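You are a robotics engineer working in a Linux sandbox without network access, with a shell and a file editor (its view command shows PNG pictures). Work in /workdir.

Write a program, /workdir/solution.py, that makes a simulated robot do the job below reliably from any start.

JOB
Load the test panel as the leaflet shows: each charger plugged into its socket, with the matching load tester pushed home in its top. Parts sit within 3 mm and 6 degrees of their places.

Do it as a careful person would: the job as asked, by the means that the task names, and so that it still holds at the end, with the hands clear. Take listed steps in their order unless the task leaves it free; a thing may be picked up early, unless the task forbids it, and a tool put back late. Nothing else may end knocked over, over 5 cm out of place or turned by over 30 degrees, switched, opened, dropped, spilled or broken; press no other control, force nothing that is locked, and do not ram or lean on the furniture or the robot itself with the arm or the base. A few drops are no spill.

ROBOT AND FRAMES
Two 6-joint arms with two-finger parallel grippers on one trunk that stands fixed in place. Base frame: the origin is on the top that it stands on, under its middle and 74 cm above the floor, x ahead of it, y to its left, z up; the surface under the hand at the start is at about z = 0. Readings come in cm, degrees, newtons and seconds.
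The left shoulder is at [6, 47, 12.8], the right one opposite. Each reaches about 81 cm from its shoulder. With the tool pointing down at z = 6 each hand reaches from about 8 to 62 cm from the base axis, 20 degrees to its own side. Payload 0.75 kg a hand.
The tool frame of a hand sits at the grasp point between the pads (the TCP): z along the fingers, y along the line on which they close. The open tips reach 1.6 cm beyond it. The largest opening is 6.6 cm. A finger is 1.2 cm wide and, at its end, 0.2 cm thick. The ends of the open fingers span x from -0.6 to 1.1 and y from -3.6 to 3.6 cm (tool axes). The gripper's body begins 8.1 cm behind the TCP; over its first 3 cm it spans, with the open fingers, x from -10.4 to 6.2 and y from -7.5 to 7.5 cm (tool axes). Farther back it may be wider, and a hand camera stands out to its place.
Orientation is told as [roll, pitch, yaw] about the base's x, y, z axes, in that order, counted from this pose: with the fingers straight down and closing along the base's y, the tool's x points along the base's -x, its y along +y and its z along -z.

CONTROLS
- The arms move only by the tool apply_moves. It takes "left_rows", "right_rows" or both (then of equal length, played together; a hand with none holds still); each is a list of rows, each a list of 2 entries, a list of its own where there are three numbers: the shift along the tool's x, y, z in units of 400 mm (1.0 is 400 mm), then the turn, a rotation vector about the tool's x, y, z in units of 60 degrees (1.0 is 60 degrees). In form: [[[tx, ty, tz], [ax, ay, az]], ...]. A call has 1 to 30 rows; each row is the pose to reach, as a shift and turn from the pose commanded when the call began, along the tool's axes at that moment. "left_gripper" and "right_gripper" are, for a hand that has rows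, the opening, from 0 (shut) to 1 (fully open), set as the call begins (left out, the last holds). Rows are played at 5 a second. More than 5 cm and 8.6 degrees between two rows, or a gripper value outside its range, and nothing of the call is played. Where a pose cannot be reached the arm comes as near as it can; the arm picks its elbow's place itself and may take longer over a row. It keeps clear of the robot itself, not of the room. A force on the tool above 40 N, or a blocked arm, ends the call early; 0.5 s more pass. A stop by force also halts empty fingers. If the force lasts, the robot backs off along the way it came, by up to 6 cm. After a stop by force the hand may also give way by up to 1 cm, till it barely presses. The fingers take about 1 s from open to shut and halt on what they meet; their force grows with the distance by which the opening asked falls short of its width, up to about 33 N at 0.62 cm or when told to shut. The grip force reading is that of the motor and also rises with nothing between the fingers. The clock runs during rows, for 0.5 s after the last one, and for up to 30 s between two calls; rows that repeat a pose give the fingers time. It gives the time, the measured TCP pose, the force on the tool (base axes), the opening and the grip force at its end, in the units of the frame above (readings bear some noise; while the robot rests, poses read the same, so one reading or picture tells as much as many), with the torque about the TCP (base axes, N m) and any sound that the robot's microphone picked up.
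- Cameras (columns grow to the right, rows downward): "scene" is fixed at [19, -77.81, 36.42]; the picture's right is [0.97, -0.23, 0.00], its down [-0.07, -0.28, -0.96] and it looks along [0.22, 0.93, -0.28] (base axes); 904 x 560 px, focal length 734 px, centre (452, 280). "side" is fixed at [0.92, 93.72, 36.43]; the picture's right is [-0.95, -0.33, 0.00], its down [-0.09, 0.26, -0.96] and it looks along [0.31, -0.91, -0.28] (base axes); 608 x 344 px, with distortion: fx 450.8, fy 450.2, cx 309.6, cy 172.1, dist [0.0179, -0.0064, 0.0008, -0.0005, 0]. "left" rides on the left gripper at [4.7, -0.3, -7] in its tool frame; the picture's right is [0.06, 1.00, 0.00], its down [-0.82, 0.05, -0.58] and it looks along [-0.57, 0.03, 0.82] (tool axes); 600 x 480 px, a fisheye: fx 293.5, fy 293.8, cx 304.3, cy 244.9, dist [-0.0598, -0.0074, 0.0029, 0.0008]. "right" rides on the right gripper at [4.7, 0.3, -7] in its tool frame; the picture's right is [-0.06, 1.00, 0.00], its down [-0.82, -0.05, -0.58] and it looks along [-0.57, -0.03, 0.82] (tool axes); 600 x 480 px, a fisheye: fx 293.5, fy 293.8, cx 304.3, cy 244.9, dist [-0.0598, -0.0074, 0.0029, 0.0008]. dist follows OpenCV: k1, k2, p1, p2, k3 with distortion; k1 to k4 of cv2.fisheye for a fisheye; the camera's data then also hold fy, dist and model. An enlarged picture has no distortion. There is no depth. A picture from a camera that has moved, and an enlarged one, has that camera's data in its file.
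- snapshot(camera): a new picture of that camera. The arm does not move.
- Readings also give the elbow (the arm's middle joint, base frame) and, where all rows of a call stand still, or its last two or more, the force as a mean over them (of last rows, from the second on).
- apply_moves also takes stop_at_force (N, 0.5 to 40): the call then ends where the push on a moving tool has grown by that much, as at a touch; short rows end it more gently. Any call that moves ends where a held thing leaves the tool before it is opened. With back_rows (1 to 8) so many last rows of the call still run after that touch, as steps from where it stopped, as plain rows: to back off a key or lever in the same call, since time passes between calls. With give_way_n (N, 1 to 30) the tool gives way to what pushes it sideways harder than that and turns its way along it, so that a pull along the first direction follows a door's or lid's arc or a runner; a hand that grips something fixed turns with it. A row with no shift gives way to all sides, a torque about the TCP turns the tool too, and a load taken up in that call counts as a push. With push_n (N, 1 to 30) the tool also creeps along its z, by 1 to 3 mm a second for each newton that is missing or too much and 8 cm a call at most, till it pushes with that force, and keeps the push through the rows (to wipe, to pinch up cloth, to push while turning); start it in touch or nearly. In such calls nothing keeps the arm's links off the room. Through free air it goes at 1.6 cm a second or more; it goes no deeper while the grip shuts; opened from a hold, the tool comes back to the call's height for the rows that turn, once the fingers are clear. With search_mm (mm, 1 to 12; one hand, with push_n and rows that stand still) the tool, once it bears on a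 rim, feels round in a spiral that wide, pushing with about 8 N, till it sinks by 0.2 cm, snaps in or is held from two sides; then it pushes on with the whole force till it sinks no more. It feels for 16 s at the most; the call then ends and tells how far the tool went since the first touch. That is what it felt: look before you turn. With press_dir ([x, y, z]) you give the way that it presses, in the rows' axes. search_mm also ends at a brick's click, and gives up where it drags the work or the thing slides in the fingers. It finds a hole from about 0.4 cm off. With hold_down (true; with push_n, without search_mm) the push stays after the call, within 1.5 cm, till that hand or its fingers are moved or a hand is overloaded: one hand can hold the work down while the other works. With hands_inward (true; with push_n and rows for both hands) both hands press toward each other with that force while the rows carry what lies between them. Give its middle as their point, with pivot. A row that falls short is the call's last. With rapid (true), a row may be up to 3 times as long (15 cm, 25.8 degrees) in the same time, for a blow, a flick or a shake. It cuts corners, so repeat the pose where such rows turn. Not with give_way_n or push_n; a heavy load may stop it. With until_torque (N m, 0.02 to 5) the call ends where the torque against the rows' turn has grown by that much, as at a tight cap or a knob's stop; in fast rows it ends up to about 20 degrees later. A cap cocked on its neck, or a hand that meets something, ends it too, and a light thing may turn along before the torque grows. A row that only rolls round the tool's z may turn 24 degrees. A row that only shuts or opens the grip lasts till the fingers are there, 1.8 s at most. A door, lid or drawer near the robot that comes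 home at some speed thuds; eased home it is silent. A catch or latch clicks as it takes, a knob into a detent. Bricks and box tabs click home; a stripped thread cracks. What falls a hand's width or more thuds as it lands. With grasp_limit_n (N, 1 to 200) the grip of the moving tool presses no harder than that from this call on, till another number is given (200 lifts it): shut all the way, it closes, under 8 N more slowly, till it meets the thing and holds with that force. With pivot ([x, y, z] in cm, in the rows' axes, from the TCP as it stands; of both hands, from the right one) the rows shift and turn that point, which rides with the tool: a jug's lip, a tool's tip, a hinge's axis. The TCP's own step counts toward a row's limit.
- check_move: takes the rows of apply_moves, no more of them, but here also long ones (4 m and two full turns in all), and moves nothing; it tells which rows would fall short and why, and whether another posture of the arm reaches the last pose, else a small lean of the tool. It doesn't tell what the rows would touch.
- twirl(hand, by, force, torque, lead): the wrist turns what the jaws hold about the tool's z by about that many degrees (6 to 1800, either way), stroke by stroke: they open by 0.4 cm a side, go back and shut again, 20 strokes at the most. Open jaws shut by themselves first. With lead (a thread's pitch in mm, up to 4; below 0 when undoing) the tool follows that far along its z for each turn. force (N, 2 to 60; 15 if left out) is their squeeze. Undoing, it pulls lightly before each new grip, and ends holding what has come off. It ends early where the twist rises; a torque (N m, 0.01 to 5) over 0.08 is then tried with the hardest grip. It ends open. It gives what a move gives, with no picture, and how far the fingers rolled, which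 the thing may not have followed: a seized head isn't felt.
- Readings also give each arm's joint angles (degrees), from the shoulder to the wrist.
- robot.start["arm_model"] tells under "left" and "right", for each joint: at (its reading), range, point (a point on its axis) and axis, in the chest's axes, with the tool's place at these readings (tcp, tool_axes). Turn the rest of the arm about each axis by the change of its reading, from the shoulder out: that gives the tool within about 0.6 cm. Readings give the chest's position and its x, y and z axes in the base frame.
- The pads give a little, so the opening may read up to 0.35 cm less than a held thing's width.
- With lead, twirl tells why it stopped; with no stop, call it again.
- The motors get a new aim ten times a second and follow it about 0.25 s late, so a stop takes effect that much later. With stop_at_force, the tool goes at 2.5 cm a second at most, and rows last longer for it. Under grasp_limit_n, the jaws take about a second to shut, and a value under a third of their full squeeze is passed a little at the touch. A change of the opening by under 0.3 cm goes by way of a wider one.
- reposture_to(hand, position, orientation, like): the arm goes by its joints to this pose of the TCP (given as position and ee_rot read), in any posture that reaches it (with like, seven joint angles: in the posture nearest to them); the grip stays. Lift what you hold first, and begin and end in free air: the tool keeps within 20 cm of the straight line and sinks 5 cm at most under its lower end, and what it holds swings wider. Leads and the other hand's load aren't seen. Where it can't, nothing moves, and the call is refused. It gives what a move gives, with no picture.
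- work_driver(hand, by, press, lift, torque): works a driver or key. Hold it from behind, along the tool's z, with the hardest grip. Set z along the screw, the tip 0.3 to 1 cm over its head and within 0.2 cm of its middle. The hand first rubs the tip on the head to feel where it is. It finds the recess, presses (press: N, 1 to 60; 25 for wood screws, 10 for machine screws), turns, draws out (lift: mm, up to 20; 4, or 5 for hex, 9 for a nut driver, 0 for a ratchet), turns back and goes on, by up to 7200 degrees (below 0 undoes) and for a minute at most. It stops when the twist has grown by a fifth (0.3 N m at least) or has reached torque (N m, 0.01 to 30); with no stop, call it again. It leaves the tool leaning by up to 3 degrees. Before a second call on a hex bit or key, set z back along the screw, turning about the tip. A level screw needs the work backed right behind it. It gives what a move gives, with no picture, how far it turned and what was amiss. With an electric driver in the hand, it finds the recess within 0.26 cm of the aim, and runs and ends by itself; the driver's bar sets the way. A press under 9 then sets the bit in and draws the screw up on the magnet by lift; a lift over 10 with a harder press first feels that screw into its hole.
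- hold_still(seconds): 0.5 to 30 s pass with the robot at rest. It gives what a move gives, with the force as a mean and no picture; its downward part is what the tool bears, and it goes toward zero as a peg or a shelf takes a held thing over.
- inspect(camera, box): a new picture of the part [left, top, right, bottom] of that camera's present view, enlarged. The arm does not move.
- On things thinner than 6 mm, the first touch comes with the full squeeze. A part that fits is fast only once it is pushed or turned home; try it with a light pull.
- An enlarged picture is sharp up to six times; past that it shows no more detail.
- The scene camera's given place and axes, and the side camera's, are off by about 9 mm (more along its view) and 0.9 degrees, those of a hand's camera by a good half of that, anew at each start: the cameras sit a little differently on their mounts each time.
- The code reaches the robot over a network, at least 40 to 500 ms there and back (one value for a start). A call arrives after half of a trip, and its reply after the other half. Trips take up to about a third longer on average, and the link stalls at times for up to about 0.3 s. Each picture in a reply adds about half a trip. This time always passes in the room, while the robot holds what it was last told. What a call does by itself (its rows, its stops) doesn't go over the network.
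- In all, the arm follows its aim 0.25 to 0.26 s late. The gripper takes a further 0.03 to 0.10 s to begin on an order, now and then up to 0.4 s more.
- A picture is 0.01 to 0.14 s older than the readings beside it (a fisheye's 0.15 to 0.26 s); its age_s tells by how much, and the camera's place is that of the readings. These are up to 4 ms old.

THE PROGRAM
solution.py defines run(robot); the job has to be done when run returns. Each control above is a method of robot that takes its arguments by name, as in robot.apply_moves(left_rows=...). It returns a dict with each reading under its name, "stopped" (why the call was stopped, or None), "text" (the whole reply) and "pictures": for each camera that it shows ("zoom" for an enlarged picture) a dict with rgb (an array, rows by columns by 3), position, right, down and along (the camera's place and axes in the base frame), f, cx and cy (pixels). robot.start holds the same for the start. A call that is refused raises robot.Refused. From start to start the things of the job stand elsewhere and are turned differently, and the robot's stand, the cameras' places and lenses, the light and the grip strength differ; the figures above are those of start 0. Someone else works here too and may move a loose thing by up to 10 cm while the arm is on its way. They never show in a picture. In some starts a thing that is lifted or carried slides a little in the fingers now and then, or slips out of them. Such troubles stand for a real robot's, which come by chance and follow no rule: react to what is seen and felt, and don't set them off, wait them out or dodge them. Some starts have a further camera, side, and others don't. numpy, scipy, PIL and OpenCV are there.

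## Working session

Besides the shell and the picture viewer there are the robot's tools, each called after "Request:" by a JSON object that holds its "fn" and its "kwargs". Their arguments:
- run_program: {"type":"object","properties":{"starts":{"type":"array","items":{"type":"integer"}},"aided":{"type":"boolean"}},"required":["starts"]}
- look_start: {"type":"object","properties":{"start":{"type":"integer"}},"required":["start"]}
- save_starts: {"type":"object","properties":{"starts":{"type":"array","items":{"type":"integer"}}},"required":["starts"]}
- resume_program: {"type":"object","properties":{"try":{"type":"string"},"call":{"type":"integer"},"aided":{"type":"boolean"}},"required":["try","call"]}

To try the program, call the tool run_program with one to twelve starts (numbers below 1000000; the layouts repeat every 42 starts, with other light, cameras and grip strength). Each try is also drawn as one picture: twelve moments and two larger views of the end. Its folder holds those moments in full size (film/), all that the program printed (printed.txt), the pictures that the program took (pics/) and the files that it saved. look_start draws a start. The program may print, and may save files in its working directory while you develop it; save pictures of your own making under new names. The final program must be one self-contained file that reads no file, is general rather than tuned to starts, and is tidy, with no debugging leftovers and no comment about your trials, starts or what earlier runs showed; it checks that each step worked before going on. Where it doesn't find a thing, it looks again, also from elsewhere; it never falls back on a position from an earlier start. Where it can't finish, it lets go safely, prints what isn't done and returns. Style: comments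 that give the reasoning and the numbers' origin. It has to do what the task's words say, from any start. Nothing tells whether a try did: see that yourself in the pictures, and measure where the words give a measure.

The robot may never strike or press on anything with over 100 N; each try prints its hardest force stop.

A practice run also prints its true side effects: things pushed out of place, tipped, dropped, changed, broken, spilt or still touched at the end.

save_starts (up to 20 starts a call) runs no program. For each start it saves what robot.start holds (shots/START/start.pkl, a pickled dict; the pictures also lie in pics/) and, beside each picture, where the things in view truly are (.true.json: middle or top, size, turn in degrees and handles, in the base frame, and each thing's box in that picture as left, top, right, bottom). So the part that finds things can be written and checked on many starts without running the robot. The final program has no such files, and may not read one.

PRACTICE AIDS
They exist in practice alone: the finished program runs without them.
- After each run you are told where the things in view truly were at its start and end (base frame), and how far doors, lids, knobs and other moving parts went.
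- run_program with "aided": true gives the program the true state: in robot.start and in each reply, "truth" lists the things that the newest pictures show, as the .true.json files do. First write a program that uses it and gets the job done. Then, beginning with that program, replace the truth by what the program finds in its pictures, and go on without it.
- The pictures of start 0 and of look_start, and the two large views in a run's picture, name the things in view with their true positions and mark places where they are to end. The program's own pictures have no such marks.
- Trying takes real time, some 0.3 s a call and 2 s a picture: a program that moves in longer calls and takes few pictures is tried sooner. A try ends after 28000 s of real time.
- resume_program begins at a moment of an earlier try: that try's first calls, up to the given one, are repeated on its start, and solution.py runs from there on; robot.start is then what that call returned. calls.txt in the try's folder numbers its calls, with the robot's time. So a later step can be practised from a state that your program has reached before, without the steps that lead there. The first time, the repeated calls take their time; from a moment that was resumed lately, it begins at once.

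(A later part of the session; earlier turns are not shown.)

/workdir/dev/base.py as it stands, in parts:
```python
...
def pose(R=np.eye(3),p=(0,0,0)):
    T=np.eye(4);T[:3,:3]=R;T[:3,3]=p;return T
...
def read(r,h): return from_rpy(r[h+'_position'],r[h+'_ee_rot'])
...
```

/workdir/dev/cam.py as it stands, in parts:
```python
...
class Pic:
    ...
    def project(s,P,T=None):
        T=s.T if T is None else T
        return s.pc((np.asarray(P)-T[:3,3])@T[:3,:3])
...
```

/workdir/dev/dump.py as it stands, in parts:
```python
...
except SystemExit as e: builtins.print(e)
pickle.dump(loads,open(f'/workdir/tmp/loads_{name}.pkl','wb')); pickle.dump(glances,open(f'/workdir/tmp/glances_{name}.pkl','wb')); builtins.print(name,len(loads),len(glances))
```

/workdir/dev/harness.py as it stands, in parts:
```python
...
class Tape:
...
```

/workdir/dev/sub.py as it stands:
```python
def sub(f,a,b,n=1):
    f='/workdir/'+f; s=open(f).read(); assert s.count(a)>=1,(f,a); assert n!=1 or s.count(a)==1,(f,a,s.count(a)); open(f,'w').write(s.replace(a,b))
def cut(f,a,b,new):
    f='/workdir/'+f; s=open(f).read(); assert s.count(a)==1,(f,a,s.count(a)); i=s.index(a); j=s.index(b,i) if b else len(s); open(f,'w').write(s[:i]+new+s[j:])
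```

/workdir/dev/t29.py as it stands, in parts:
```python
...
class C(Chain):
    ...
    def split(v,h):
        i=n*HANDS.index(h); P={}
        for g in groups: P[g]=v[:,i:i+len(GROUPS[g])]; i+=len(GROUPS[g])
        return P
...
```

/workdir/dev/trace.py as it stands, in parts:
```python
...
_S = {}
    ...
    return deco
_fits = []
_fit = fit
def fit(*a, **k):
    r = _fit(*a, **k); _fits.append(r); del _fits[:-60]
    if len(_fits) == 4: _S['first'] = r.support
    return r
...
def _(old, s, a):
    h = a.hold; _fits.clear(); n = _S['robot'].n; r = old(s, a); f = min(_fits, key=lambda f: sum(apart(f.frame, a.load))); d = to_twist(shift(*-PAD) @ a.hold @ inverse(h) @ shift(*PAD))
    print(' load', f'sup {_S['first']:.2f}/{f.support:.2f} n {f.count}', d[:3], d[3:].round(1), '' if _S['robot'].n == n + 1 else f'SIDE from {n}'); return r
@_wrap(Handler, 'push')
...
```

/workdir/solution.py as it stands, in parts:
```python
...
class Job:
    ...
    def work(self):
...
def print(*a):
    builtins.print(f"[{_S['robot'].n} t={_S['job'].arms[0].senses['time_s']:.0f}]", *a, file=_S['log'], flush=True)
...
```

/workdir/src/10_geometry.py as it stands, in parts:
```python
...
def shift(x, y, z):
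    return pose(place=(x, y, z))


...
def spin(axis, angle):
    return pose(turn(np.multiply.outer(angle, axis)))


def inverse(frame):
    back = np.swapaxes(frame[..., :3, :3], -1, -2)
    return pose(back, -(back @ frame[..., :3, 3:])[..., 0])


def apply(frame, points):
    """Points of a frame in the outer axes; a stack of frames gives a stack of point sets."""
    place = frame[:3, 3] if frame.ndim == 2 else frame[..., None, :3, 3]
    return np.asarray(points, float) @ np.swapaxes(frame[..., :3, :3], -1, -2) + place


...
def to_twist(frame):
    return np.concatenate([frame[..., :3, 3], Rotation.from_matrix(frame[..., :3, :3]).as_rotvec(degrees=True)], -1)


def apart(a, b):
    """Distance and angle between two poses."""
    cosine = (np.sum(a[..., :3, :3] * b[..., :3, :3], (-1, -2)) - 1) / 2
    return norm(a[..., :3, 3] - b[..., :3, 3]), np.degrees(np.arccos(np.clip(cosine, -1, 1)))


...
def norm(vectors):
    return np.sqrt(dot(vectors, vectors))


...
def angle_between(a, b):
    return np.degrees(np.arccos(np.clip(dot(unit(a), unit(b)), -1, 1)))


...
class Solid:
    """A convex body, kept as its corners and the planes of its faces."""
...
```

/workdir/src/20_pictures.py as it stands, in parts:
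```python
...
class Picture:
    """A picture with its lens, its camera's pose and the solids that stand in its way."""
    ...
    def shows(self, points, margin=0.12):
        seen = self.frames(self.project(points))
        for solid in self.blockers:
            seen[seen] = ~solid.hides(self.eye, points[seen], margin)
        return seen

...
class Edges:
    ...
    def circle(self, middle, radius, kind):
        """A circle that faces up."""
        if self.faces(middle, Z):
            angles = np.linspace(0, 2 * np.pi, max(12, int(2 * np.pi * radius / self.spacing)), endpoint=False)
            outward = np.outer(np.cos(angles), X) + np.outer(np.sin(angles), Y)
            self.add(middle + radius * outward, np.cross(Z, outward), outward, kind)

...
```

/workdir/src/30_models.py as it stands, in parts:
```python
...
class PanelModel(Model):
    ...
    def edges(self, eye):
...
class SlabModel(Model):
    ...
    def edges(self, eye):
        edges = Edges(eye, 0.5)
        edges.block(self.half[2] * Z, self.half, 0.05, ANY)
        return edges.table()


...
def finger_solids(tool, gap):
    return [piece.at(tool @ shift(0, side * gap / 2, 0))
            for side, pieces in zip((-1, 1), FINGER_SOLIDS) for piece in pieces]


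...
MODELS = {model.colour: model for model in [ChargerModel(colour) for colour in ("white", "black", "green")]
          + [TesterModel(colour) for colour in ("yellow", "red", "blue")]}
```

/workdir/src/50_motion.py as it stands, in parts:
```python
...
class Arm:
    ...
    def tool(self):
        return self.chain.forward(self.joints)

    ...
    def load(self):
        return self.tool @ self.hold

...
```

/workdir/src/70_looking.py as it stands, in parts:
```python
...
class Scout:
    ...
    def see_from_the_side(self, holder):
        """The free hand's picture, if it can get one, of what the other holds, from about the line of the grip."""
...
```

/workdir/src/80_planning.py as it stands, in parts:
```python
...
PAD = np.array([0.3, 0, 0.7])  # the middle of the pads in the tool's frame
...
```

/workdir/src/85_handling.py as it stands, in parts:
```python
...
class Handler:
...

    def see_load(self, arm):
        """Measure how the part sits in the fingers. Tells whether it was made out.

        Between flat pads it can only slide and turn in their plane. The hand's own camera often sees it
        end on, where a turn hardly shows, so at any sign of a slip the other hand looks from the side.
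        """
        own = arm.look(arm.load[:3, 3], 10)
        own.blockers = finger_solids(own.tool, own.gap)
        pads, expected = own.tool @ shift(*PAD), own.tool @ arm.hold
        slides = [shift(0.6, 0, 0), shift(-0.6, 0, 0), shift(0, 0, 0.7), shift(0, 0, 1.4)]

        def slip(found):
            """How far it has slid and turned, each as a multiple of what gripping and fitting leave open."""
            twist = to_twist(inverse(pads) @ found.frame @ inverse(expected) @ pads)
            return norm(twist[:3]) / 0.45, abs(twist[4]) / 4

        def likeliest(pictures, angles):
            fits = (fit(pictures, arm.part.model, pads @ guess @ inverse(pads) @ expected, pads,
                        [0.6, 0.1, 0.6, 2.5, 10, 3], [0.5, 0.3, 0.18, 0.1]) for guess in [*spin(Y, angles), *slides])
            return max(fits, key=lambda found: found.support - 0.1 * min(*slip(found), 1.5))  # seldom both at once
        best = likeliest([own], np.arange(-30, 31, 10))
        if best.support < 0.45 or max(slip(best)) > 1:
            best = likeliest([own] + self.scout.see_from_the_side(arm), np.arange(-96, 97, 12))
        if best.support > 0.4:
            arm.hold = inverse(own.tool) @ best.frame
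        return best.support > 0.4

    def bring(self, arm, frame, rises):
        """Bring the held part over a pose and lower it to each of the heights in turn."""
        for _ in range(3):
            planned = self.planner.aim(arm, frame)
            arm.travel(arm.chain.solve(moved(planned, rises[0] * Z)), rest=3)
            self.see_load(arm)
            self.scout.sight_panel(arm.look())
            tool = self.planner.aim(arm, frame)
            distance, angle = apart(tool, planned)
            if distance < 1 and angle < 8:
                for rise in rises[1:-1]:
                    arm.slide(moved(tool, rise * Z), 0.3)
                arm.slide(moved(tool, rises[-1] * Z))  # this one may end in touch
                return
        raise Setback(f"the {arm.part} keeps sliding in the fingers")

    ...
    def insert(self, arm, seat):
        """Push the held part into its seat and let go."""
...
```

```bash
cd /workdir && python3 dev/sum.py 029
```

```text
== 029_start132
52 parts True 32 
56 gre c R seat c4.0 w4.4 54>36t | 4:S -0.28 6s
81 bla c R seat c5.8 w4.4 36>54u | 4:S -0.02 4s
109 whi c L seat c4.7 w4.4 54>36t | 4:S -0.19 6s
136 bla c L rest c2.9 w5.0 0>0u
  File "solution.py", line 2266, in run
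    job.work(); job.finish()
    ~~~~~~~~^^
  File "solution.py", line 2173, in work
    self.advance(part, socket)
    ~~~~~~~~~~~~^^^^^^^^^^^^^^
  File "solution.py", line 2094, in advance
    arm = self.handler.press_home(part)
  File "solution.py", line 2007, in press_home
    arm, way = max(itertools.product(self.arms, (0, 1)),
                                     ^^^^^^^^^
AttributeError: 'Handler' object has no attribute 'arms'

159 bla c R seat c4.2 w4.4 54>36t | 174 side 0.54/0.44 0.28 5.1 | 4:no 0.25 11s | 184 side 0.54/0.48 0.14 4.6 | plain:no 0.29 6s | 188 Setback: the black charger is not home yet | 192 Traceback (most recent call last): | 192 cpu 75 panel [ 32.97 -14.21  -0.16]
== 029_start137
54 parts True 35 
59 gre c R seat c6.0 w4.4 36>54t | 4:S -0.19 4s
86 bla c L seat c5.7 w4.4 46>48u | 4:S -0.07 8s
109 whi c L seat c4.0 w4.4 54>36t | 4:S -0.18 5s
132 bla c L rest c1.9 w4.4 6>6t
155 bla c R seat c2.9 w4.4 66>24t | glance 0.45 | 171 side 0.55/0.50 0.3 2.3 | 4:S 0.13 4s
184 whi c L rest c2.6 w5.0 0>0t
  File "solution.py", line 2266, in run
    job.work(); job.finish()
    ~~~~~~~~^^
  File "solution.py", line 2173, in work
    self.advance(part, socket)
    ~~~~~~~~~~~~^^^^^^^^^^^^^^
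  File "solution.py", line 2094, in advance
    arm = self.handler.press_home(part)
  File "solution.py", line 2007, in press_home
    arm, way = max(itertools.product(self.arms, (0, 1)),
                                     ^^^^^^^^^
AttributeError: 'Handler' object has no attribute 'arms'

206 whi c L seat c1.6 w2.8 60>30u | 4:no 0.22 6s | 227 side 0.65/0.52 0.18 5.0 | plain:no 0.2 7s | 230 stop: row 1 (row 1: the arm can't take that pose from this posture; short by 0.0 cm and 3.0 degrees) | 232 Setback: the white charger is not home yet | 237 Traceback (most recent call last): | 237 cpu 87 panel [33.3  -3.72  0.42]
== 029_start142
54 parts True 31 
58 gre c R seat c3.7 w4.4 54>36t | 73 side 0.63/0.44 0.44 1.3 | 4:no 0.52 4s | plain:S -0.26 5s
89 bla c L seat c5.8 w4.4 36>54u | 4:S -0.11 4s
112 whi c L seat c4.7 w4.4 54>36t | 4:S -0.21 8s
135 bla c L rest c1.7 w4.4 6>6t
157 bla c R seat c2.1 w4.4 72>18t | 4:S -0.24 4s
183 whi c L seat c6.4 w4.4 54>36t | 4:S -0.43 8s
209 gre c L rest c2.0 w4.4 12>12t
230 gre c L seat c2.2 w4.4 72>18t | 4:S -0.25 5s
255 yel t R seat c1.7 w1.3 24>24t | miss 0.16/3 | 4:S -0. 5s
281 red t R seat c1.0 w1.3 6>6t | 4:S 0.01 7s
305 blu t R seat c0.8 w1.3 0>0t | 4:S -0.02 3s
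328 blu t R seat c1.3 w1.3 18>18u | 4:S -0.05 6s
352 yel t R seat c0.8 w1.3 6>6u | 4:S 0.04 4s
375 red t R seat c0.6 w2.2 0>0t | 4:S -0.04 4s | 403 The panel is loaded. | 403 cpu 115 panel [28.17  0.96  0.21]
== 029_start143
54 parts True 33 
59 gre c L seat c7.5 w4.4 30>60u | 74 side 0.69/0.56 0.32 1.3 | 4:no 0.29 5s | 84 side 0.55/0.42 0.06 3.2 | plain:S -0.14 6s
93 bla c L seat c3.7 w4.4 54>36t | 4:S -0.27 9s
118 whi c L seat c5.5 w4.4 36>54u | 133 side 0.61/0.52 0.39 1.1 | 4:S -0.07 5s
146 bla c L rest c2.5 w5.0 0>0t
167 bla c L seat c2.3 w4.4 78>12t | 4:S -0.26 4s
191 whi c L rest c1.6 w4.4 0>0t
212 whi c L seat c2.1 w4.4 78>12t | 4:S -0.14 4s
236 gre c L rest c1.8 w4.4 6>6t
258 gre c L seat c2.0 w4.4 78>12t | 4:S -0.2 4s
283 yel t R seat c3.2 w1.3 42>42t | 295 Setback: the yellow tester has slid too far in the fingers
311 yel t R seat c3.2 w1.3 42>42t | 326 side 0.65/0.60 0.17 1.5 | miss 0.34/3 | miss 0.20/3 | 4:S 0.12 7s
342 red t R seat c1.8 w1.3 24>24t | miss 0.46/3 | 4:S 0. 7s
367 blu t R seat c0.9 w1.3 6>6t | 4:S -0.04 6s
391 blu t R seat c2.2 w1.3 30>30t | miss 0.31/3 | 4:S -0.03 5s
416 yel t R seat c4.1 w1.3 54>36t | 4:S -0.09 6s
440 red t R seat c0.8 w2.2 0>0t | 4:S -0.01 8s | 468 The panel is loaded. | 468 cpu 134 panel [32.68  5.98 -0.2 ]
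```

```bash
cd /workdir && cat dev/mkres.py dev/harness.py; sed -n 1,200p runs/029_start132/log.txt | tail -32 | head -18; python3 -m pyflakes solution.py 2>&1 | head; python3 -m pylint --version 2>&1 | head -1
```

```text
# mkres.py SOURCE UPTO : present code, with the state rebuilt by replaying the source's tape through the source's own code
import sys,glob
src,upto=sys.argv[1:3]; stop=sys.argv[3] if len(sys.argv)>3 else '10**9'
s=''.join(open(f).read() for f in sorted(glob.glob('/workdir/src/*.py')))+open('/workdir/dev/trace.py').read()
s+=f'''
class _Done(BaseException): pass
class _Tape(Tape):
    def __getattr__(s,name):
        call=Tape.__getattr__(s,name)
        def c(**kw):
            if s.n=={upto} and not _S.get('live'): _S['live']=True; raise _Done()
            if s.n>={stop}: raise _Done()
            return call(**kw)
        return c
def run(robot):
    old=dict(__name__='old'); exec(open('/workdir/runs/{src}/solution.py').read(),old)
    old['_S']['log']=open('/dev/null','w'); robot=old['_S']['robot']=_S['robot']=_Tape(robot,'{src}',{upto}); job=old['_S']['job']=_S['job']=old['Job'](robot)
    try: job.work()
    except _Done: pass
    seen=set()
    def convert(o):
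        if id(o) in seen: return
        seen.add(id(o))
        if isinstance(o,(list,tuple)): [convert(x) for x in o]
        elif isinstance(o,dict): [convert(x) for x in list(o.values())+list(o)]
        elif type(o).__module__=='old' and type(o).__name__ in globals():
            o.__class__=globals()[type(o).__name__]; convert(o.__dict__)
    convert(job); convert(old['MODELS']); MODELS.update(old['MODELS']); job.planner.grasps={{m:usual_grasps(m) for m in MODELS.values()}}
    for p in job.bench.parts: p.__dict__.setdefault('pushes',0)
    _S['log']=open('log.txt','w')
    try:
        {sys.argv[4] if len(sys.argv)>4 else 'pass'}
        job.work(); job.finish()
    except _Done: pass
    except Exception:
        import traceback; print(traceback.format_exc())
'''
open('/workdir/solution.py','w').write(s)
# records every call so that a try can be replayed offline or resumed
import pickle,zlib,os,json,glob
class Tape:
    def __init__(s,robot=None,source=None,upto=0,out='tape.pkl'):
        s.robot=robot; s.seen=[]; s.n=0; s.old=[]; s.upto=upto
        if source:
            with open((glob.glob(f'/workdir/runs/{source}')+glob.glob(f'/workdir/runs/{source}*'))[0]+'/tape.pkl','rb') as f:
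                while True:
                    try: s.old.append(pickle.load(f))
                    except Exception: break
        s.f=open(out,'wb') if out else None
        s.start=s.old[0][2] if source else robot.start
        s.Refused=robot.Refused if robot else type('Refused',(Exception,),{})
        s.put(('start',{},s.start))
    def put(s,e):
        if s.f: pickle.dump(e,s.f); s.f.flush()
        s.seen.append((e[0],e[1],{"truth":e[2].get("truth")} if isinstance(e[2],dict) else e[2]))
    def __getattr__(s,name):
        def call(**kw):
            s.n+=1
            if s.old and (s.n<=s.upto or s.robot is None):
                if s.n>=len(s.old): raise SystemExit('end of tape')
                e=s.old[s.n]
                if e[0]!=name: raise SystemExit(f'tape diverged at {s.n}: {e[0]} vs {name}')
            else:
                try: e=(name,kw,getattr(s.robot,name)(**kw))
                except s.Refused as x: e=(name,kw,str(x))
            s.put(e)
            if isinstance(e[2],str): raise s.Refused(e[2])
            return e[2]
        return call
def read_tape(name): return Tape(None,name,out=None).old
[129 t=312]  PUSH 26 4 SNAP from [-0.11  0.02  1.98] [ 0.5  0.2 -0.2] to [-0.05 -0.01 -0.19] [ 0.2 -1.   0.3] 6s
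[132 t=316]  glance sup 0.51 n 160 cover [2.62 3.84] [-0.07 -0.12 -0.07] 0.2 
[136 t=325]  close black charger [46.86 12.84  1.23] z [ 0.31 -0.95 -0.  ] moved [0.14 1.1 ] merit 0.66 lead 3.2 from 132
[136 t=325] PLAN black charger left rest [18.  -4.   1.4] cost 2.9 w 5.0 tilt 0>0 cam under skew 0
[139 t=336]  glance sup 0.63 n 174 cover [22.2  24.64] [-0.1  -0.01 -0.04] 0.2 
[144 t=343]  picked gap 4.93 off [0.1  0.   0.23]
[147 t=350]  load sup 0.69/0.74 n 127 [-0.04  0.01  0.02] [ 0.1  1.5 -0.7] 
[159 t=378]  close black charger [18.15 -4.12  1.16] z [-0.71 -0.7  -0.01] moved [0.3  2.25] merit 0.61 lead 3.2 from 153
[159 t=378] PLAN black charger right seat [ 28.4 -22.2   7.5] cost 4.2 w 4.4 tilt 54>36 cam top skew 0
[162 t=384]  glance sup 0.61 n 164 cover [18.71 20.11] [0.12 0.15 0.04] 0.3 
[167 t=391]  picked gap 4.3 off [0.07 0.   0.09]
[174 t=411]  load sup 0.54/0.44 n 246 [-0.02  0.06 -0.28] [-5.1  0.4 -3.2] SIDE from 169
[179 t=427]  PUSH 26 4 no from [0.05 0.08 2.19] [ 0.1 -0.3 -0.2] to [ 0.02 -0.3   0.25] [-1.8 -4.7 -0.5] 11s
[184 t=438]  load sup 0.54/0.48 n 286 [ 0.08 -0.06 -0.14] [ 4.6 -3.5  2.9] SIDE from 179
[186 t=444]  PUSH 30 plain no from [-0.03 -0.2   0.39] [ 3.7 -1.3  0.3] to [-0.21 -0.19  0.29] [ 3.8 -2.7  1.1] 6s
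[188 t=448] Setback: the black charger is not home yet
[192 t=458]  close black charger [ 28.42 -22.29   7.9 ] z [-0.03 -0.04  1.  ] moved [0.24 2.69] merit 0.68 lead 1.8 from 188
[192 t=458] Traceback (most recent call last):
python3.13: No module named pyflakes
python3.13: No module named pylint
```

```bash
cd /workdir && for s in 132 137 142 143; do echo == $s; grep -E "load|PUSH|picked|PLAN|Setb" runs/029_start$s/log.txt | cut -c1-150 | sed -e 's/  */ /g' | awk '/PLAN/{if(f)printf "%s",b; b="";f=0} {b=b $0 "\n"} /SIDE|Setb/{f=1} END{if(f)printf "%s",b}'; done
```

```text
== 132
[159 t=378] PLAN black charger right seat [ 28.4 -22.2 7.5] cost 4.2 w 4.4 tilt 54>36 cam top skew 0
[167 t=391] picked gap 4.3 off [0.07 0. 0.09]
[174 t=411] load sup 0.54/0.44 n 246 [-0.02 0.06 -0.28] [-5.1 0.4 -3.2] SIDE from 169
[179 t=427] PUSH 26 4 no from [0.05 0.08 2.19] [ 0.1 -0.3 -0.2] to [ 0.02 -0.3 0.25] [-1.8 -4.7 -0.5] 11s
[184 t=438] load sup 0.54/0.48 n 286 [ 0.08 -0.06 -0.14] [ 4.6 -3.5 2.9] SIDE from 179
[186 t=444] PUSH 30 plain no from [-0.03 -0.2 0.39] [ 3.7 -1.3 0.3] to [-0.21 -0.19 0.29] [ 3.8 -2.7 1.1] 6s
[188 t=448] Setback: the black charger is not home yet
== 137
[155 t=404] PLAN black charger right seat [ 28.8 -11.8 7.5] cost 2.9 w 4.4 tilt 66>24 cam top skew 0
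[164 t=426] picked gap 4.29 off [ 0.04 0. -0.02]
[171 t=447] load sup 0.55/0.50 n 220 [-0.16 0.06 -0.3 ] [2.3 0.7 0.3] SIDE from 166
[176 t=457] PUSH 26 4 SNAP from [ 0.12 -0.06 2.08] [-0.2 0. -0.1] to [-0.08 0.07 0.13] [ 0.5 -0.1 0.1] 4s
[206 t=530] PLAN white charger left seat [28.8 -3.8 7.5] cost 1.6 w 2.8 tilt 60>30 cam under skew 0
[214 t=548] picked gap 2.72 off [-0.01 0. -0.06]
[217 t=556] load sup 0.70/0.69 n 166 [-0.09 -0.01 -0.05] [ 0. 0.2 -0.3] 
[222 t=569] PUSH 26 4 no from [ 0.02 -0.05 2.2 ] [-0. -0.1 -0.1] to [-0.04 -0.25 0.22] [-2.7 -0.4 0.4] 6s
[227 t=580] load sup 0.65/0.52 n 254 [ 0.09 0.01 -0.18] [-1.1 5. 0.3] SIDE from 222
[229 t=587] PUSH 30 plain no from [-0.04 -0.04 0.31] [ 2.5 -1.6 0.7] to [-0.1 0.14 0.2 ] [ 1.4 -1.5 0.6] 7s
[232 t=594] Setback: the white charger is not home yet
== 142
[58 t=153] PLAN green charger right seat [32.7 -7. 7.5] cost 3.7 w 4.4 tilt 54>36 cam top skew 0
[66 t=166] picked gap 4.32 off [0.16 0. 0.13]
[73 t=183] load sup 0.63/0.44 n 272 [ 0.09 0.07 -0.44] [0.5 1.3 0.7] SIDE from 68
[78 t=191] PUSH 26 4 no from [ 0.15 -0.08 2.17] [ 0.3 -0. -0.2] to [ 0.13 -0.02 0.52] [ 0.6 -1.2 -0. ] 4s
[79 t=191] load sup 0.60/0.60 n 104 [-0.07 -0.07 0.4 ] [ 0.6 1.3 -0.1] 
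[81 t=196] PUSH 30 plain SNAP from [0.32 0.05 0.16] [ 1.1 -2.4 0.5] to [ 0.2 -0. -0.26] [ 1.1 -3.3 0.3] 5s
== 143
[59 t=178] PLAN green charger left seat [37.2 -2. 7.5] cost 7.5 w 4.4 tilt 30>60 cam under skew 0
[67 t=194] picked gap 4.31 off [0.05 0. 0.04]
[74 t=210] load sup 0.69/0.56 n 273 [ 0.09 0.1 -0.32] [ 1.3 -0.2 -0.9] SIDE from 69
[79 t=221] PUSH 26 4 no from [ 0.03 -0.07 2.13] [-0.2 0.2 -0.1] to [ 0.06 -0.08 0.29] [-0.2 -1.4 -0.6] 5s
[84 t=230] load sup 0.55/0.42 n 267 [-0. 0.06 -0.05] [-0.3 3.2 -0.7] SIDE from 79
[86 t=235] PUSH 30 plain SNAP from [-0.04 -0.03 0.3 ] [-0.8 1.8 -0. ] to [-0.12 -0.02 -0.14] [-0.9 0.6 -0.2] 6s
[118 t=308] PLAN white charger left seat [37.2 14. 7.5] cost 5.5 w 4.4 tilt 36>54 cam under skew 0
[126 t=322] picked gap 4.28 off [0.03 0. 0.07]
[133 t=340] load sup 0.61/0.52 n 236 [ 0.09 -0.07 -0.39] [-1.1 -0.9 0.8] SIDE from 128
[139 t=352] PUSH 26 4 SNAP from [0.02 0.02 2.14] [-0.2 0.2 -0. ] to [-0.06 -0.09 -0.07] [ 0.3 -3.5 -0.1] 5s
[283 t=645] PLAN yellow tester right seat [37.2 14. 12.6] cost 3.2 w 1.3 tilt 42>42 cam top skew 0
[291 t=660] picked gap 1.22 off [-0.07 0. -0.09]
[294 t=667] load sup 0.64/0.83 n 36 [ 0.06 -0.01 0.15] [-0.2 2.4 -0. ] 
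[295 t=667] Setback: the yellow tester has slid too far in the fingers
[298 t=673] load sup 0.50/0.84 n 36 [-0.03 0. -0.05] [ 0. -1.4 0.1] 
[301 t=684] load sup 0.74/0.74 n 92 [-0.02 0.03 -0.07] [-0.2 -1.4 -0.4] 
[311 t=703] PLAN yellow tester right seat [37.2 14. 12.6] cost 3.2 w 1.3 tilt 42>42 cam top skew 0
[319 t=717] picked gap 1.19 off [-0.01 0. -0.07]
[326 t=732] load sup 0.65/0.60 n 176 [ 0.17 0.03 -0.05] [-1.5 0.6 -0.8] SIDE from 321
[335 t=749] PUSH 16 4 SNAP from [-0.21 0.07 1.35] [-0.1 0.1 0.3] to [ 0.14 -0.08 0.12] [ 3.6 -0.6 0.1] 7s
```

```bash
cd /workdir && python3 - <<'E'
exec(open('/workdir/dev/sub.py').read())
sub('src/85_handling.py','itertools.product(self.arms, (0, 1))','itertools.product(self.scout.arms, (0, 1))')
E
cat > dev/loads.py <<'E'
# loads.py RUN... : replay tapes and keep what each see_load saw
import sys,glob,pickle,copy,numpy as np
sys.path.insert(0,'/workdir/dev')
from harness import Tape
for d in sorted(sum([glob.glob(f'/workdir/runs/{a}*') for a in sys.argv[1:]],[])):
    name=d.split('/')[-1]
    m=dict(__name__='old'); exec(open(d+'/solution.py').read(),m)
    m['_S']['log']=open('/dev/null','w'); robot=m['_S']['robot']=Tape(None,name,out=None); job=m['_S']['job']=m['Job'](robot)
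    out=[]; cur={}
    def keep(p): return dict(raw=p.raw,gain=p.arm.gain,size=p.size,focal=p.focal,centre=p.centre,fisheye=p.fisheye,frame=p.frame,tool=p.tool,gap=p.gap,blockers=[(s.points,s.planes) for s in p.blockers])
    A,H,S=m['Arm'],m['Handler'],m['Scout']
    look,see,side,pick=A.look,H.see_load,S.see_from_the_side,H.pick
    def look2(a,*x,**k):
        p=look(a,*x,**k)
        if cur.get('on') and 'own' not in cur: cur['own']=p
        return p
    def side2(s,h):
        r=side(s,h); cur['side']=[keep(p) for p in r]; return r
    def pick2(s,p,c):
        pick(s,p,c); c.arm.first_hold=c.arm.hold; c.arm.k=0
    def see2(s,a):
        cur.clear(); cur['on']=1; n=robot.n; h=a.hold; r=see(s,a); cur['on']=0
        out.append(dict(run=name,n=n+1,colour=a.part.model.colour,own=keep(cur['own']),side=cur.get('side',[]),hold=h,first=a.first_hold,k=a.k,after=a.hold,truth=robot.old[n+1][2].get('truth'))); a.k+=1; return r
    A.look,H.see_load,S.see_from_the_side,H.pick=look2,see2,side2,pick2
    try: job.work()
    except BaseException as e: print(name,repr(e)[:80])
    pickle.dump(out,open(f'/workdir/tmp/loads_{name}.pkl','wb')); print(name,len(out))
E
(python3 dev/loads.py 029_start132 029_start142 & python3 dev/loads.py 029_start137 029_start143; wait)
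```

```text
029_start132 AttributeError("'Handler' object has no attribute 'arms'")
029_start132 6
029_start142 15
029_start137 AttributeError("'Handler' object has no attribute 'arms'")
029_start137 8
029_start143 19
```

```bash
cd /workdir && cat > dev/ld.py <<'E'
import glob,pickle,numpy as np
exec(''.join(open(f).read() for f in sorted(glob.glob('/workdir/src/*.py'))))
cv2.setNumThreads(1)
np.set_printoptions(precision=2,suppress=True,linewidth=170)
def pic(d):
    p=Picture.__new__(Picture); p.__dict__.update(d); p.rgb=(d['raw']*d['gain']).astype(np.float32); p.blockers=[Solid(*b) for b in d['blockers']]; return p
def loads(pat='*'):
    for f in sorted(glob.glob(f'/workdir/tmp/loads_{pat}*.pkl')):
        for e in pickle.load(open(f,'rb')):
            e['own']=pic(e['own']); e['side']=[pic(p) for p in e['side']]; e['model']=MODELS[e['colour']]; yield e
def draw(p,model,frames,size=420):
    im=np.clip(p.rgb,0,255).astype(np.uint8).copy()
    for fr,c in zip(frames,[(255,0,0),(0,255,255),(255,255,0)]):
        rows=model.edges(apply(inverse(fr),p.eye)); pts=apply(fr,rows[:,:3]); pts=pts[p.shows(pts)]
        for u,v in p.project(pts): cv2.circle(im,(int(u),int(v)),2,c,-1)
    return cv2.resize(im,(size,size),interpolation=cv2.INTER_AREA)
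E
cat > dev/t50.py <<'E'
exec(open('/workdir/dev/ld.py').read())
ims=[]
for e in loads('029'):
    own=e['own']; pads=own.tool@shift(*PAD); ex=own.tool@e['first']; m=e['model']
    def tw(f): return to_twist(inverse(pads)@f.frame@inverse(ex)@pads)
    R=[0.5,0.3,0.18,0.1]
    t=fit([own],m,ex,pads,[.12,.1,.12,1,2,1],R); l=fit([own],m,ex,pads,[.6,.1,.6,2.5,10,3],R)
    s=f"{e['run'][9:]} {e['n']} {e['colour'][:3]} k{e['k']} v{angle_between(own.eye-ex[:3,3],ex[:3,2]):.0f} T{t.support:.2f} {tw(t)[[0,2,4]]} L{l.support:.2f} {tw(l)[[0,2,4]]}"
    if e['side']:
        q=fit(e['side'],m,ex,pads,[.6,.1,.6,1,10,1],R); s+=f" S{q.support:.2f} {tw(q)}"
        ims.append(np.vstack([draw(own,m,[ex,l.frame],330),draw(e['side'][0],m,[ex,q.frame],330)]))
    if e['side'] or m.kind=='charger': print(s)
cv2.imwrite('/workdir/tmp/a.png',np.hstack(ims[:5])[...,::-1])
E
python3 dev/t50.py
```

```text
132 67 gre k0 v9 T0.60 [ 0.03 -0.05  2.08] L0.64 [0.06 0.03 5.26]
132 96 bla k0 v79 T0.67 [-0.12 -0.02 -0.57] L0.67 [-0.12 -0.02 -0.74]
132 122 whi k0 v7 T0.70 [ 0.11 -0.12 -0.56] L0.71 [ 0.1  -0.15 -1.21]
132 147 bla k0 v91 T0.70 [ 0.01  0.02 -0.23] L0.69 [ 0.02  0.02 -0.31]
132 170 bla k0 v9 T0.55 [-0.07 -0.22 -0.87] L0.54 [-0.06 -0.24 -0.8 ] S0.49 [ 0.08  0.05 -0.47  0.91  0.84 -0.1 ]
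132 180 bla k1 v9 T0.56 [-0.01 -0.22 -4.24] L0.57 [ 0.01 -0.25 -4.21] S0.55 [ 0.08  0.07 -0.42  0.31 -3.22  0.48]
137 72 gre k0 v26 T0.63 [-0.33 -0.24  0.28] L0.63 [-0.33 -0.25  0.38]
137 97 bla k0 v76 T0.58 [-0.04 -0.06 -2.64] L0.64 [-0.   -0.06 -4.35]
137 120 whi k0 v6 T0.70 [ 0.02 -0.22 -0.25] L0.72 [ 0.01 -0.27 -1.5 ]
137 143 bla k0 v111 T0.63 [-0.02 -0.23  1.18] L0.64 [-0.02 -0.25  1.77]
137 167 bla k0 v4 T0.53 [-0.24 -0.02 -0.28] L0.55 [-0.09  0.    7.4 ] S0.55 [-0.17  0.07 -0.32  0.71  0.82 -0.73]
137 196 whi k0 v88 T0.58 [-0.06 -0.02 -0.05] L0.58 [-0.06 -0.02  0.03]
137 217 whi k0 v60 T0.69 [-0.09 -0.05  0.08] L0.70 [-0.09 -0.05  0.36]
137 223 whi k1 v60 T0.60 [-0.15 -0.08  4.  ] L0.65 [-0.16 -0.09  4.67] S0.64 [ 0.06  0.1  -0.18 -0.33  5.23  0.54]
142 69 gre k0 v11 T0.59 [ 0.01 -0.07  2.32] L0.63 [0.05 0.01 5.74] S0.66 [ 0.13  0.12 -0.4   0.25 -0.29  0.61]
142 79 gre k1 v11 T0.58 [ 0.   -0.06  1.62] L0.60 [ 0.02 -0.02  3.21]
142 100 bla k0 v80 T0.71 [-0.03 -0.12 -0.2 ] L0.70 [-0.02 -0.14 -0.8 ]
142 123 whi k0 v7 T0.71 [ 0.05 -0.1  -0.62] L0.71 [ 0.03 -0.12 -1.98]
142 147 bla k0 v66 T0.68 [-0.02 -0.12  0.81] L0.68 [-0.03 -0.13  1.14]
142 170 bla k0 v8 T0.58 [-0.1  -0.17 -0.59] L0.57 [-0.08 -0.2  -0.73]
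142 195 whi k0 v7 T0.54 [ 0.    0.01 -0.49] L0.59 [ 0.79  0.07 21.05]
142 220 gre k0 v71 T0.69 [-0.12  0.09  0.57] L0.69 [-0.12  0.1   0.6 ]
142 242 gre k0 v10 T0.61 [-0.09 -0.21 -0.88] L0.64 [-0.15 -0.25 -4.21]
143 70 gre k0 v83 T0.68 [-0.07 -0.14  1.06] L0.69 [-0.13 -0.05  5.52] S0.66 [ 0.12  0.16 -0.3   0.81 -0.09 -0.59]
143 80 gre k1 v83 T0.54 [-0.08 -0.19  1.46] L0.55 [-0.1  -0.16  2.92] S0.58 [ 0.11  0.21 -0.34 -0.03  2.1   0.2 ]
143 105 bla k0 v9 T0.59 [ 0.05 -0.28  0.06] L0.61 [ 0.09 -0.36  0.41]
143 129 whi k0 v77 T0.61 [-0.08 -0.16  1.36] L0.61 [-0.11 -0.14  2.56] S0.70 [ 0.14  0.04 -0.32  0.42 -0.85 -0.39]
143 157 bla k0 v87 T0.75 [ 0.01 -0.07 -0.49] L0.76 [ 0.02 -0.08 -0.66]
143 179 bla k0 v14 T0.58 [-0.13 -0.27 -0.26] L0.58 [-0.13 -0.29 -0.3 ]
143 202 whi k0 v113 T0.55 [-0.06 -0.16  0.24] L0.57 [-0.08 -0.17  1.33]
143 224 whi k0 v14 T0.62 [-0.02 -0.03  0.66] L0.62 [-0.03 -0.03  0.64]
143 247 gre k0 v67 T0.68 [-0.08 -0.04  0.34] L0.68 [-0.09 -0.05  0.72]
143 270 gre k0 v14 T0.58 [-0.07 -0.06  0.99] L0.58 [-0.07 -0.06  1.03]
143 322 yel k0 v14 T0.64 [0.03 0.03 0.75] L0.65 [0.03 0.04 0.7 ] S0.74 [ 0.16  0.04 -0.04 -0.83  0.78 -0.94]
```

View /workdir/tmp/a.png

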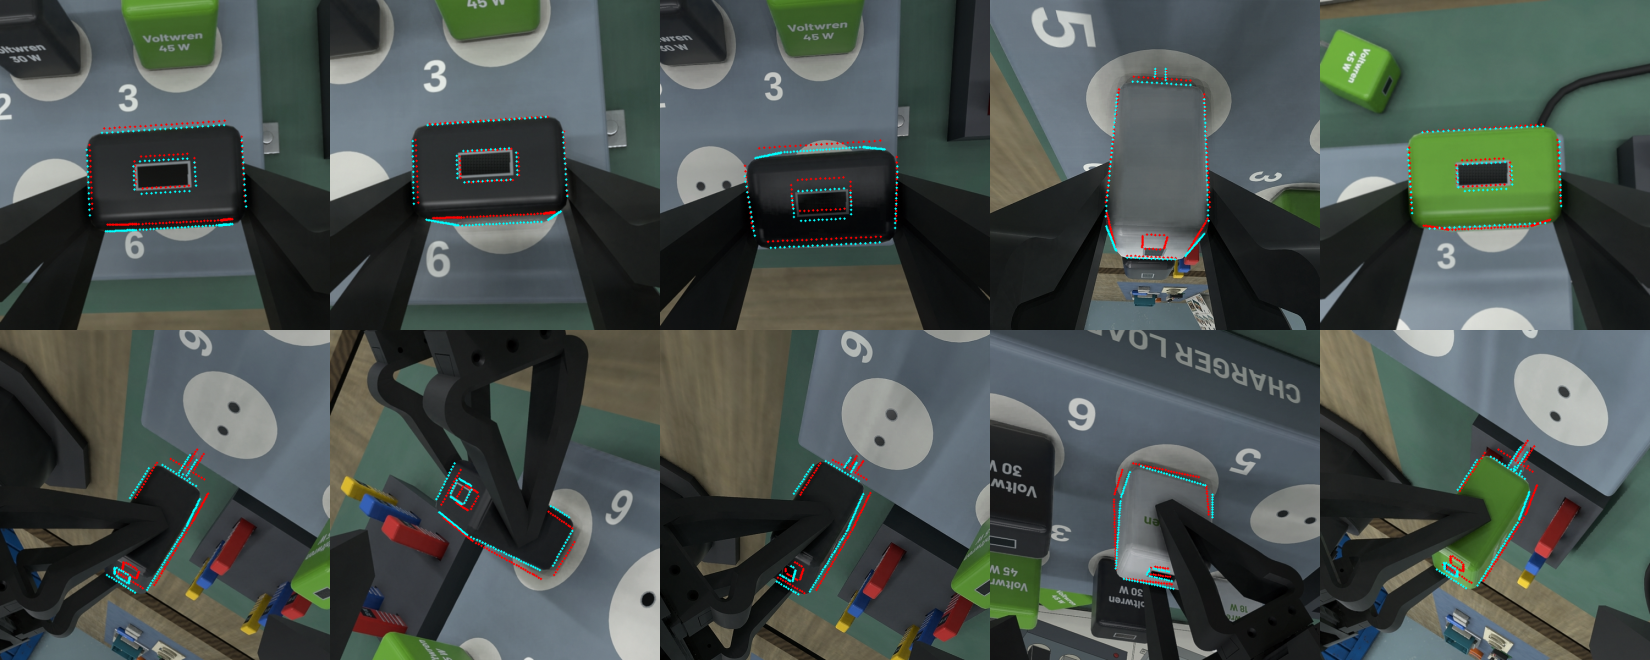

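```bash
cd /workdir && cat > dev/t51.py <<'E'
exec(open('/workdir/dev/ld.py').read())
import sys
R=[0.5,0.3,0.18,0.1]; res={}
slides=[shift(0.6,0,0),shift(-0.6,0,0),shift(0,0,0.7),shift(0,0,1.4)]
P={'none':pose(),'r+10':spin(Y,10),'r-10':spin(Y,-10),'r20':spin(Y,20),'x.5':shift(.5,0,0),'x-.5':shift(-.5,0,0),'z.5':shift(0,0,-.5),'z1':shift(0,0,-1)}
for e in list(loads('029'))[int(sys.argv[1])::2]:
    if e['k']: continue
    own=e['own']; pads=own.tool@shift(*PAD); ex0=own.tool@e['first']; m=e['model']
    for name,p in P.items():
        ex=pads@p@inverse(pads)@ex0
        def tw(f,ex=ex): return to_twist(inverse(pads)@f.frame@inverse(ex)@pads)
        t=fit([own],m,ex,pads,[.3,.1,.3,.5,.5,.5],R)
        l=max((fit([own],m,pads@g@inverse(pads)@ex,pads,[.6,.1,.6,1,10,1],R) for g in [*spin(Y,np.arange(-30,31,10)),*slides]),key=lambda f:f.support-0.1*min(norm(tw(f)[:3])/.45,abs(tw(f)[4])/4,1.5))
        tip=lambda f: apply(inverse(ex0),apply(f.frame,m.tip))-m.tip
        res.setdefault(name,[]).append([m.kind=='charger',angle_between(own.eye-ex0[:3,3],ex0[:3,2]),t.support,l.support,norm(tw(t)[:3]),norm(tw(l)[:3]),abs(tw(l)[4]),norm(tip(t)[:2]),norm(tip(l)[:2])])
pickle.dump(res,open(f'/workdir/tmp/t51_{sys.argv[1]}.pkl','wb'))
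E
(python3 dev/t51.py 0 & python3 dev/t51.py 1; wait); cat > dev/t52.py <<'E'
import pickle,numpy as np
np.set_printoptions(precision=2,suppress=True,linewidth=170)
a,b=[pickle.load(open(f'/workdir/tmp/t51_{i}.pkl','rb')) for i in (0,1)]
for k in a:
    r=np.array(a[k]+b[k]); 
    for nm,s in (('chg end',(r[:,0]==1)&(r[:,1]<30)),('chg side',(r[:,0]==1)&(r[:,1]>=30)),('tester',r[:,0]==0)):
        q=r[s]; trig=(q[:,2]<.45)|(q[:,4]>.45)|((q[:,3]-q[:,2]>.04)&((q[:,5]>.45)|(q[:,6]>4)))
        print(k,nm,len(q),'trig',trig.sum(),'T',np.percentile(q[:,2],[0,50]),'L-T',np.percentile(q[:,3]-q[:,2],[10,50,90]),'tiperr untrig',np.percentile(q[~trig,7],[50,100]) if (~trig).any() else '')
E
python3 dev/t52.py
```

```text
none chg end 15 trig 4 T [0.43 0.57] L-T [0.   0.02 0.1 ] tiperr untrig [0.12 0.41]
none chg side 14 trig 0 T [0.56 0.67] L-T [-0.01  0.01  0.04] tiperr untrig [0.1  0.25]
none tester 13 trig 1 T [0.6  0.76] L-T [-0.01  0.    0.16] tiperr untrig [0.08 0.14]
r+10 chg end 15 trig 13 T [0.21 0.4 ] L-T [0.04 0.17 0.35] tiperr untrig [0.99 1.05]
r+10 chg side 14 trig 12 T [0.3  0.51] L-T [0.05 0.16 0.27] tiperr untrig [0.69 0.83]
r+10 tester 13 trig 9 T [0.43 0.5 ] L-T [0.01 0.25 0.35] tiperr untrig [1.01 1.08]
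r-10 chg end 15 trig 14 T [0.28 0.38] L-T [0.06 0.27 0.34] tiperr untrig [1.24 1.24]
r-10 chg side 14 trig 14 T [0.28 0.51] L-T [0.09 0.17 0.25] tiperr untrig 
r-10 tester 13 trig 11 T [0.41 0.54] L-T [0.02 0.21 0.36] tiperr untrig [1.02 1.08]
r20 chg end 15 trig 13 T [0.23 0.31] L-T [0.04 0.28 0.38] tiperr untrig [1.97 2.02]
r20 chg side 14 trig 14 T [0.15 0.4 ] L-T [0.19 0.26 0.45] tiperr untrig 
r20 tester 13 trig 13 T [0.33 0.41] L-T [0.23 0.36 0.45] tiperr untrig 
x.5 chg end 15 trig 14 T [0.11 0.43] L-T [0.01 0.12 0.41] tiperr untrig [0.02 0.02]
x.5 chg side 14 trig 14 T [0.47 0.66] L-T [-0.01  0.02  0.08] tiperr untrig 
x.5 tester 13 trig 9 T [0.5  0.67] L-T [0.   0.03 0.26] tiperr untrig [0.09 0.11]
x-.5 chg end 15 trig 12 T [0.43 0.57] L-T [0.   0.01 0.1 ] tiperr untrig [0.19 0.37]
x-.5 chg side 14 trig 8 T [0.37 0.66] L-T [-0.01  0.01  0.09] tiperr untrig [0.08 0.17]
x-.5 tester 13 trig 9 T [0.6  0.76] L-T [-0.    0.    0.04] tiperr untrig [0.1  0.14]
z.5 chg end 15 trig 5 T [0.43 0.58] L-T [0.   0.01 0.1 ] tiperr untrig [0.16 0.41]
z.5 chg side 14 trig 7 T [0.56 0.67] L-T [-0.01  0.01  0.03] tiperr untrig [0.13 0.26]
z.5 tester 13 trig 9 T [0.59 0.76] L-T [0.   0.01 0.04] tiperr untrig [0.09 0.11]
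z1 chg end 15 trig 15 T [0.43 0.57] L-T [0.   0.01 0.07] tiperr untrig 
z1 chg side 14 trig 14 T [0.56 0.67] L-T [-0.01  0.01  0.05] tiperr untrig 
z1 tester 13 trig 13 T [0.59 0.76] L-T [0.   0.02 0.05] tiperr untrig 
```

```bash
cd /workdir && python3 - <<'E'
exec(open('/workdir/dev/sub.py').read())
cut('src/85_handling.py','    def see_load(self, arm):','    def bring(','''    def see_load(self, arm):
        """Measure how the part sits in the fingers. Tells whether it was made out.

        Between flat pads it can only slide and turn in their plane. The hand's own camera measures a slide
        well, but a turn only to about 5 degrees. So at any sign of a slip the other hand looks from the side.
        """
        own = arm.look(arm.load[:3, 3], 10)
        own.blockers = finger_solids(own.tool, own.gap)
        model, pads, expected = arm.part.model, own.tool @ shift(*PAD), own.tool @ arm.hold
        reaches, slides = [0.5, 0.3, 0.18, 0.1], [shift(0.6, 0, 0), shift(-0.6, 0, 0), shift(0, 0, 0.7), shift(0, 0, 1.4)]

        def unturned(frame):
            return fit([own], model, frame, pads, [0.3, 0.1, 0.3, 0.5, 0.5, 0.5], reaches)

        def likelihood(found):
            twist = to_twist(inverse(pads) @ found.frame @ inverse(expected) @ pads)
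            return found.support - 0.1 * min(norm(twist[:3]) / 0.45, abs(twist[4]) / 4, 1.5)  # seldom both at once

        def slipped(picture, angles):
            return max((fit([picture], model, pads @ guess @ inverse(pads) @ expected, pads, [0.6, 0.1, 0.6, 1, 10, 1],
                            reaches) for guess in [*spin(Y, angles), *slides]), key=likelihood)
        best, rival = unturned(expected), slipped(own, np.arange(-30, 31, 10))
        if best.support < max(0.5, rival.support - 0.05) or apart(best.frame, expected)[0] > 0.45:
            if rival.support > best.support + 0.15:
                best = rival
            for picture in self.scout.see_from_the_side(arm):
                found = slipped(picture, np.arange(-96, 97, 12))
                if found.support > 0.45:  # from arm to arm places are up to 0.4 cm off, so the own view refines it
                    refined = unturned(found.frame)
                    best = refined if refined.support > 0.4 else found
        if best.support > 0.4:
            arm.hold = inverse(own.tool) @ best.frame
        return best.support > 0.4

''')
# trace: report tight support, final support, truth
s=open('dev/trace.py').read()
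s=s.replace("if len(_fits) == 4: _S['first'] = r.support","if len(_fits) == 1: _S['first'] = r.support")
s=s.replace("""'' if _S['robot'].n == n + 1 else f'SIDE from {n}'); return r""","""'' if _S['robot'].n == n + 1 else f'SIDE from {n}', _true(a.part, a.load)); return r""")
s=s.replace("_fits = []\n","""def _true(p, frame):
    tr = [t for e in _S['robot'].seen[-4:] for t in (e[2].get('truth') or [] if isinstance(e[2], dict) else [])]
    mid = apply(frame, -p.model.stem / 2 * Z); tr = [np.array(t['middle']) for t in tr[::-1] if t.get('name', '').startswith(p.model.colour) and 'middle' in t]
    return '' if not tr else f"TRUE {(min(tr, key=lambda t: round(norm(t - mid) / 2)) - mid)}"
_fits = []
""",1)
open('dev/trace.py','w').write(s)
E
python3 - <<'E'
import json,glob
f=sorted(glob.glob('/workdir/shots/0/pics/*.true.json'))[0]; print(str(json.load(open(f)))[:600])
E
python3 dev/mkres.py 029_start137 232 275 "job.bench.parts"; grep -n "^\[23" runs/029_start137/log.txt | cut -c1-200
```

```text
{'time_s': 0.0, 'things': [{'name': 'white fast charger', 'centre': [22.2, 26.7, 1.4], 'size': [4.4, 2.8, 6.9], 'yaw': -155.0, 'tilt': 90, 'foot_top_z': [0.0, 2.8], 'box': [324, -37, 414, 23]}, {'name': 'yellow load tester', 'centre': [40.6, -30.8, 3.8], 'size': [2.2, 1.3, 6.1], 'yaw': -90.0, 'tilt': 0, 'foot_top_z': [0.7, 6.8]}, {'name': 'black fast charger', 'centre': [50.6, 12.4, 1.4], 'size': [4.4, 2.8, 6.9], 'yaw': 94.0, 'tilt': 90, 'foot_top_z': [0.0, 2.8], 'box': [210, 223, 244, 267]}, {'name': 'red load tester', 'centre': [40.6, -20.2, 3.8], 'size': [2.2, 1.3, 6.1], 'yaw': -90.0, 'tilt
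48:[230 t=589]   stop: row 1 (row 1: the arm can't take that pose from this posture; short by 0.0 cm and 3.0 degrees)
49:[232 t=594] Setback: the white charger is not home yet
50:[237 t=608]  close white charger [28.78 -3.7   7.72] z [-0.  0.  1.] moved [0.12 2.24] merit 0.59 lead 2.1 from 232
51:[237 t=608] Traceback (most recent call last):
65:[237 t=608] cpu 87 panel [33.3  -3.72  0.42]
```

```bash
cd /workdir && sed -i "s/np.array(t\['middle'\])/np.array(t['centre'])/; s/and 'middle' in t/and 'centre' in t/" dev/trace.py && python3 dev/mkres.py 029_start137 232 262
```

```text
(no output)
```

Request:
{"fn": "resume_program", "kwargs": {"try": "029_start137", "call": 232}}

```text
start 137: the program ran to its end; ended at 701 s after 30 calls; force stops 0; side effects: none; picture: runs/030_start137/film.png
truly, at the start (base frame, cm): white fast charger middle [17.4, 28.0, 1.4], turned 133.0 degrees; yellow load tester middle [40.6, -35.8, 3.8], turned -90.0 degrees; black fast charger middle [49.0, 10.9, 1.4], turned -94.0 degrees; red load tester middle [40.6, -25.2, 3.8], turned -90.0 degrees; green fast charger middle [47.4, 1.1, 1.4], turned 18.0 degrees; blue load tester middle [40.6, -30.5, 3.8], turned -90.0 degrees; green fast charger middle [48.7, -8.5, 1.4], turned -143.0 degrees; blue load tester middle [33.4, -30.5, 3.8], turned -90.0 degrees; white fast charger middle [39.4, 11.0, 2.2], turned -117.0 degrees; yellow load tester middle [33.4, -35.8, 3.8], turned -90.0 degrees; black fast charger middle [29.8, 38.7, 1.4], turned 142.0 degrees; red load tester middle [33.4, -25.2, 3.8], turned -90.0 degrees; leaflet middle [64.4, -8.7, 13.3], turned -89.0 degrees
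truly, at the end (base frame, cm): white fast charger middle [37.5, 4.0, 6.6], turned 90.0 degrees; yellow load tester middle [40.6, -35.8, 3.8], turned -90.0 degrees; black fast charger middle [28.5, -12.0, 6.6], turned 90.0 degrees; red load tester middle [40.6, -25.2, 3.8], turned -90.0 degrees; green fast charger middle [37.5, -12.0, 6.6], turned 90.0 degrees; blue load tester middle [40.6, -30.5, 3.8], turned -90.0 degrees; green fast charger middle [48.7, -8.5, 1.4], turned -143.0 degrees; blue load tester middle [33.4, -30.5, 3.8], turned -90.0 degrees; white fast charger middle [28.5, -4.0, 6.6], turned 90.0 degrees; yellow load tester middle [33.4, -35.8, 3.8], turned -90.0 degrees; black fast charger middle [37.5, -4.0, 6.6], turned 90.0 degrees; red load tester middle [33.4, -25.2, 3.8], turned -90.0 degrees; leaflet middle [64.4, -8.7, 13.3], turned -89.0 degrees
```

```bash
cd /workdir && cut -c1-190 runs/030*/log.txt
```

```text
[237 t=634]  close white charger [28.8  -3.66  7.46] z [0.   0.01 1.  ] moved [0.26 2.77] merit 0.59 lead 2.0 from 232
[243 t=652]  PUSH 30 thumb no from [ 0.17 -1.25  0.36] [-0.  -0.   0.1] to [ 0.1  -1.43 -0.07] [-0.2 -0.1  0. ] 5s
[249 t=664]  PUSH 30 thumb no from [-0.08  1.53  0.32] [ 0.1  0.1 -0. ] to [-0.16  1.51 -0.07] [ 0.3  0.1 -0.1] 5s
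[255 t=678]  close white charger [28.74 -3.76  7.46] z [-0.01 -0.    1.  ] moved [0.07 1.02] merit 0.58 lead 2.2 from 251
[259 t=689]  close green charger [48.45 -7.31  1.4 ] z [-0.61  0.79 -0.05] moved [0.11 1.26] merit 0.74 lead 3.4 from 255
[259 t=689] PLAN green charger right rest [28.7  4.2  6.4] cost 2.6 w 4.4 tilt 18>18 cam under skew 0
[262 t=700]  glance sup 0.66 n 174 cover [22.77 26.82] [-0.01  0.01 -0.04] 1.3 
```

```bash
cd /workdir && python3 dev/mkres.py 029_start132 188 225
```

```text
(no output)
```

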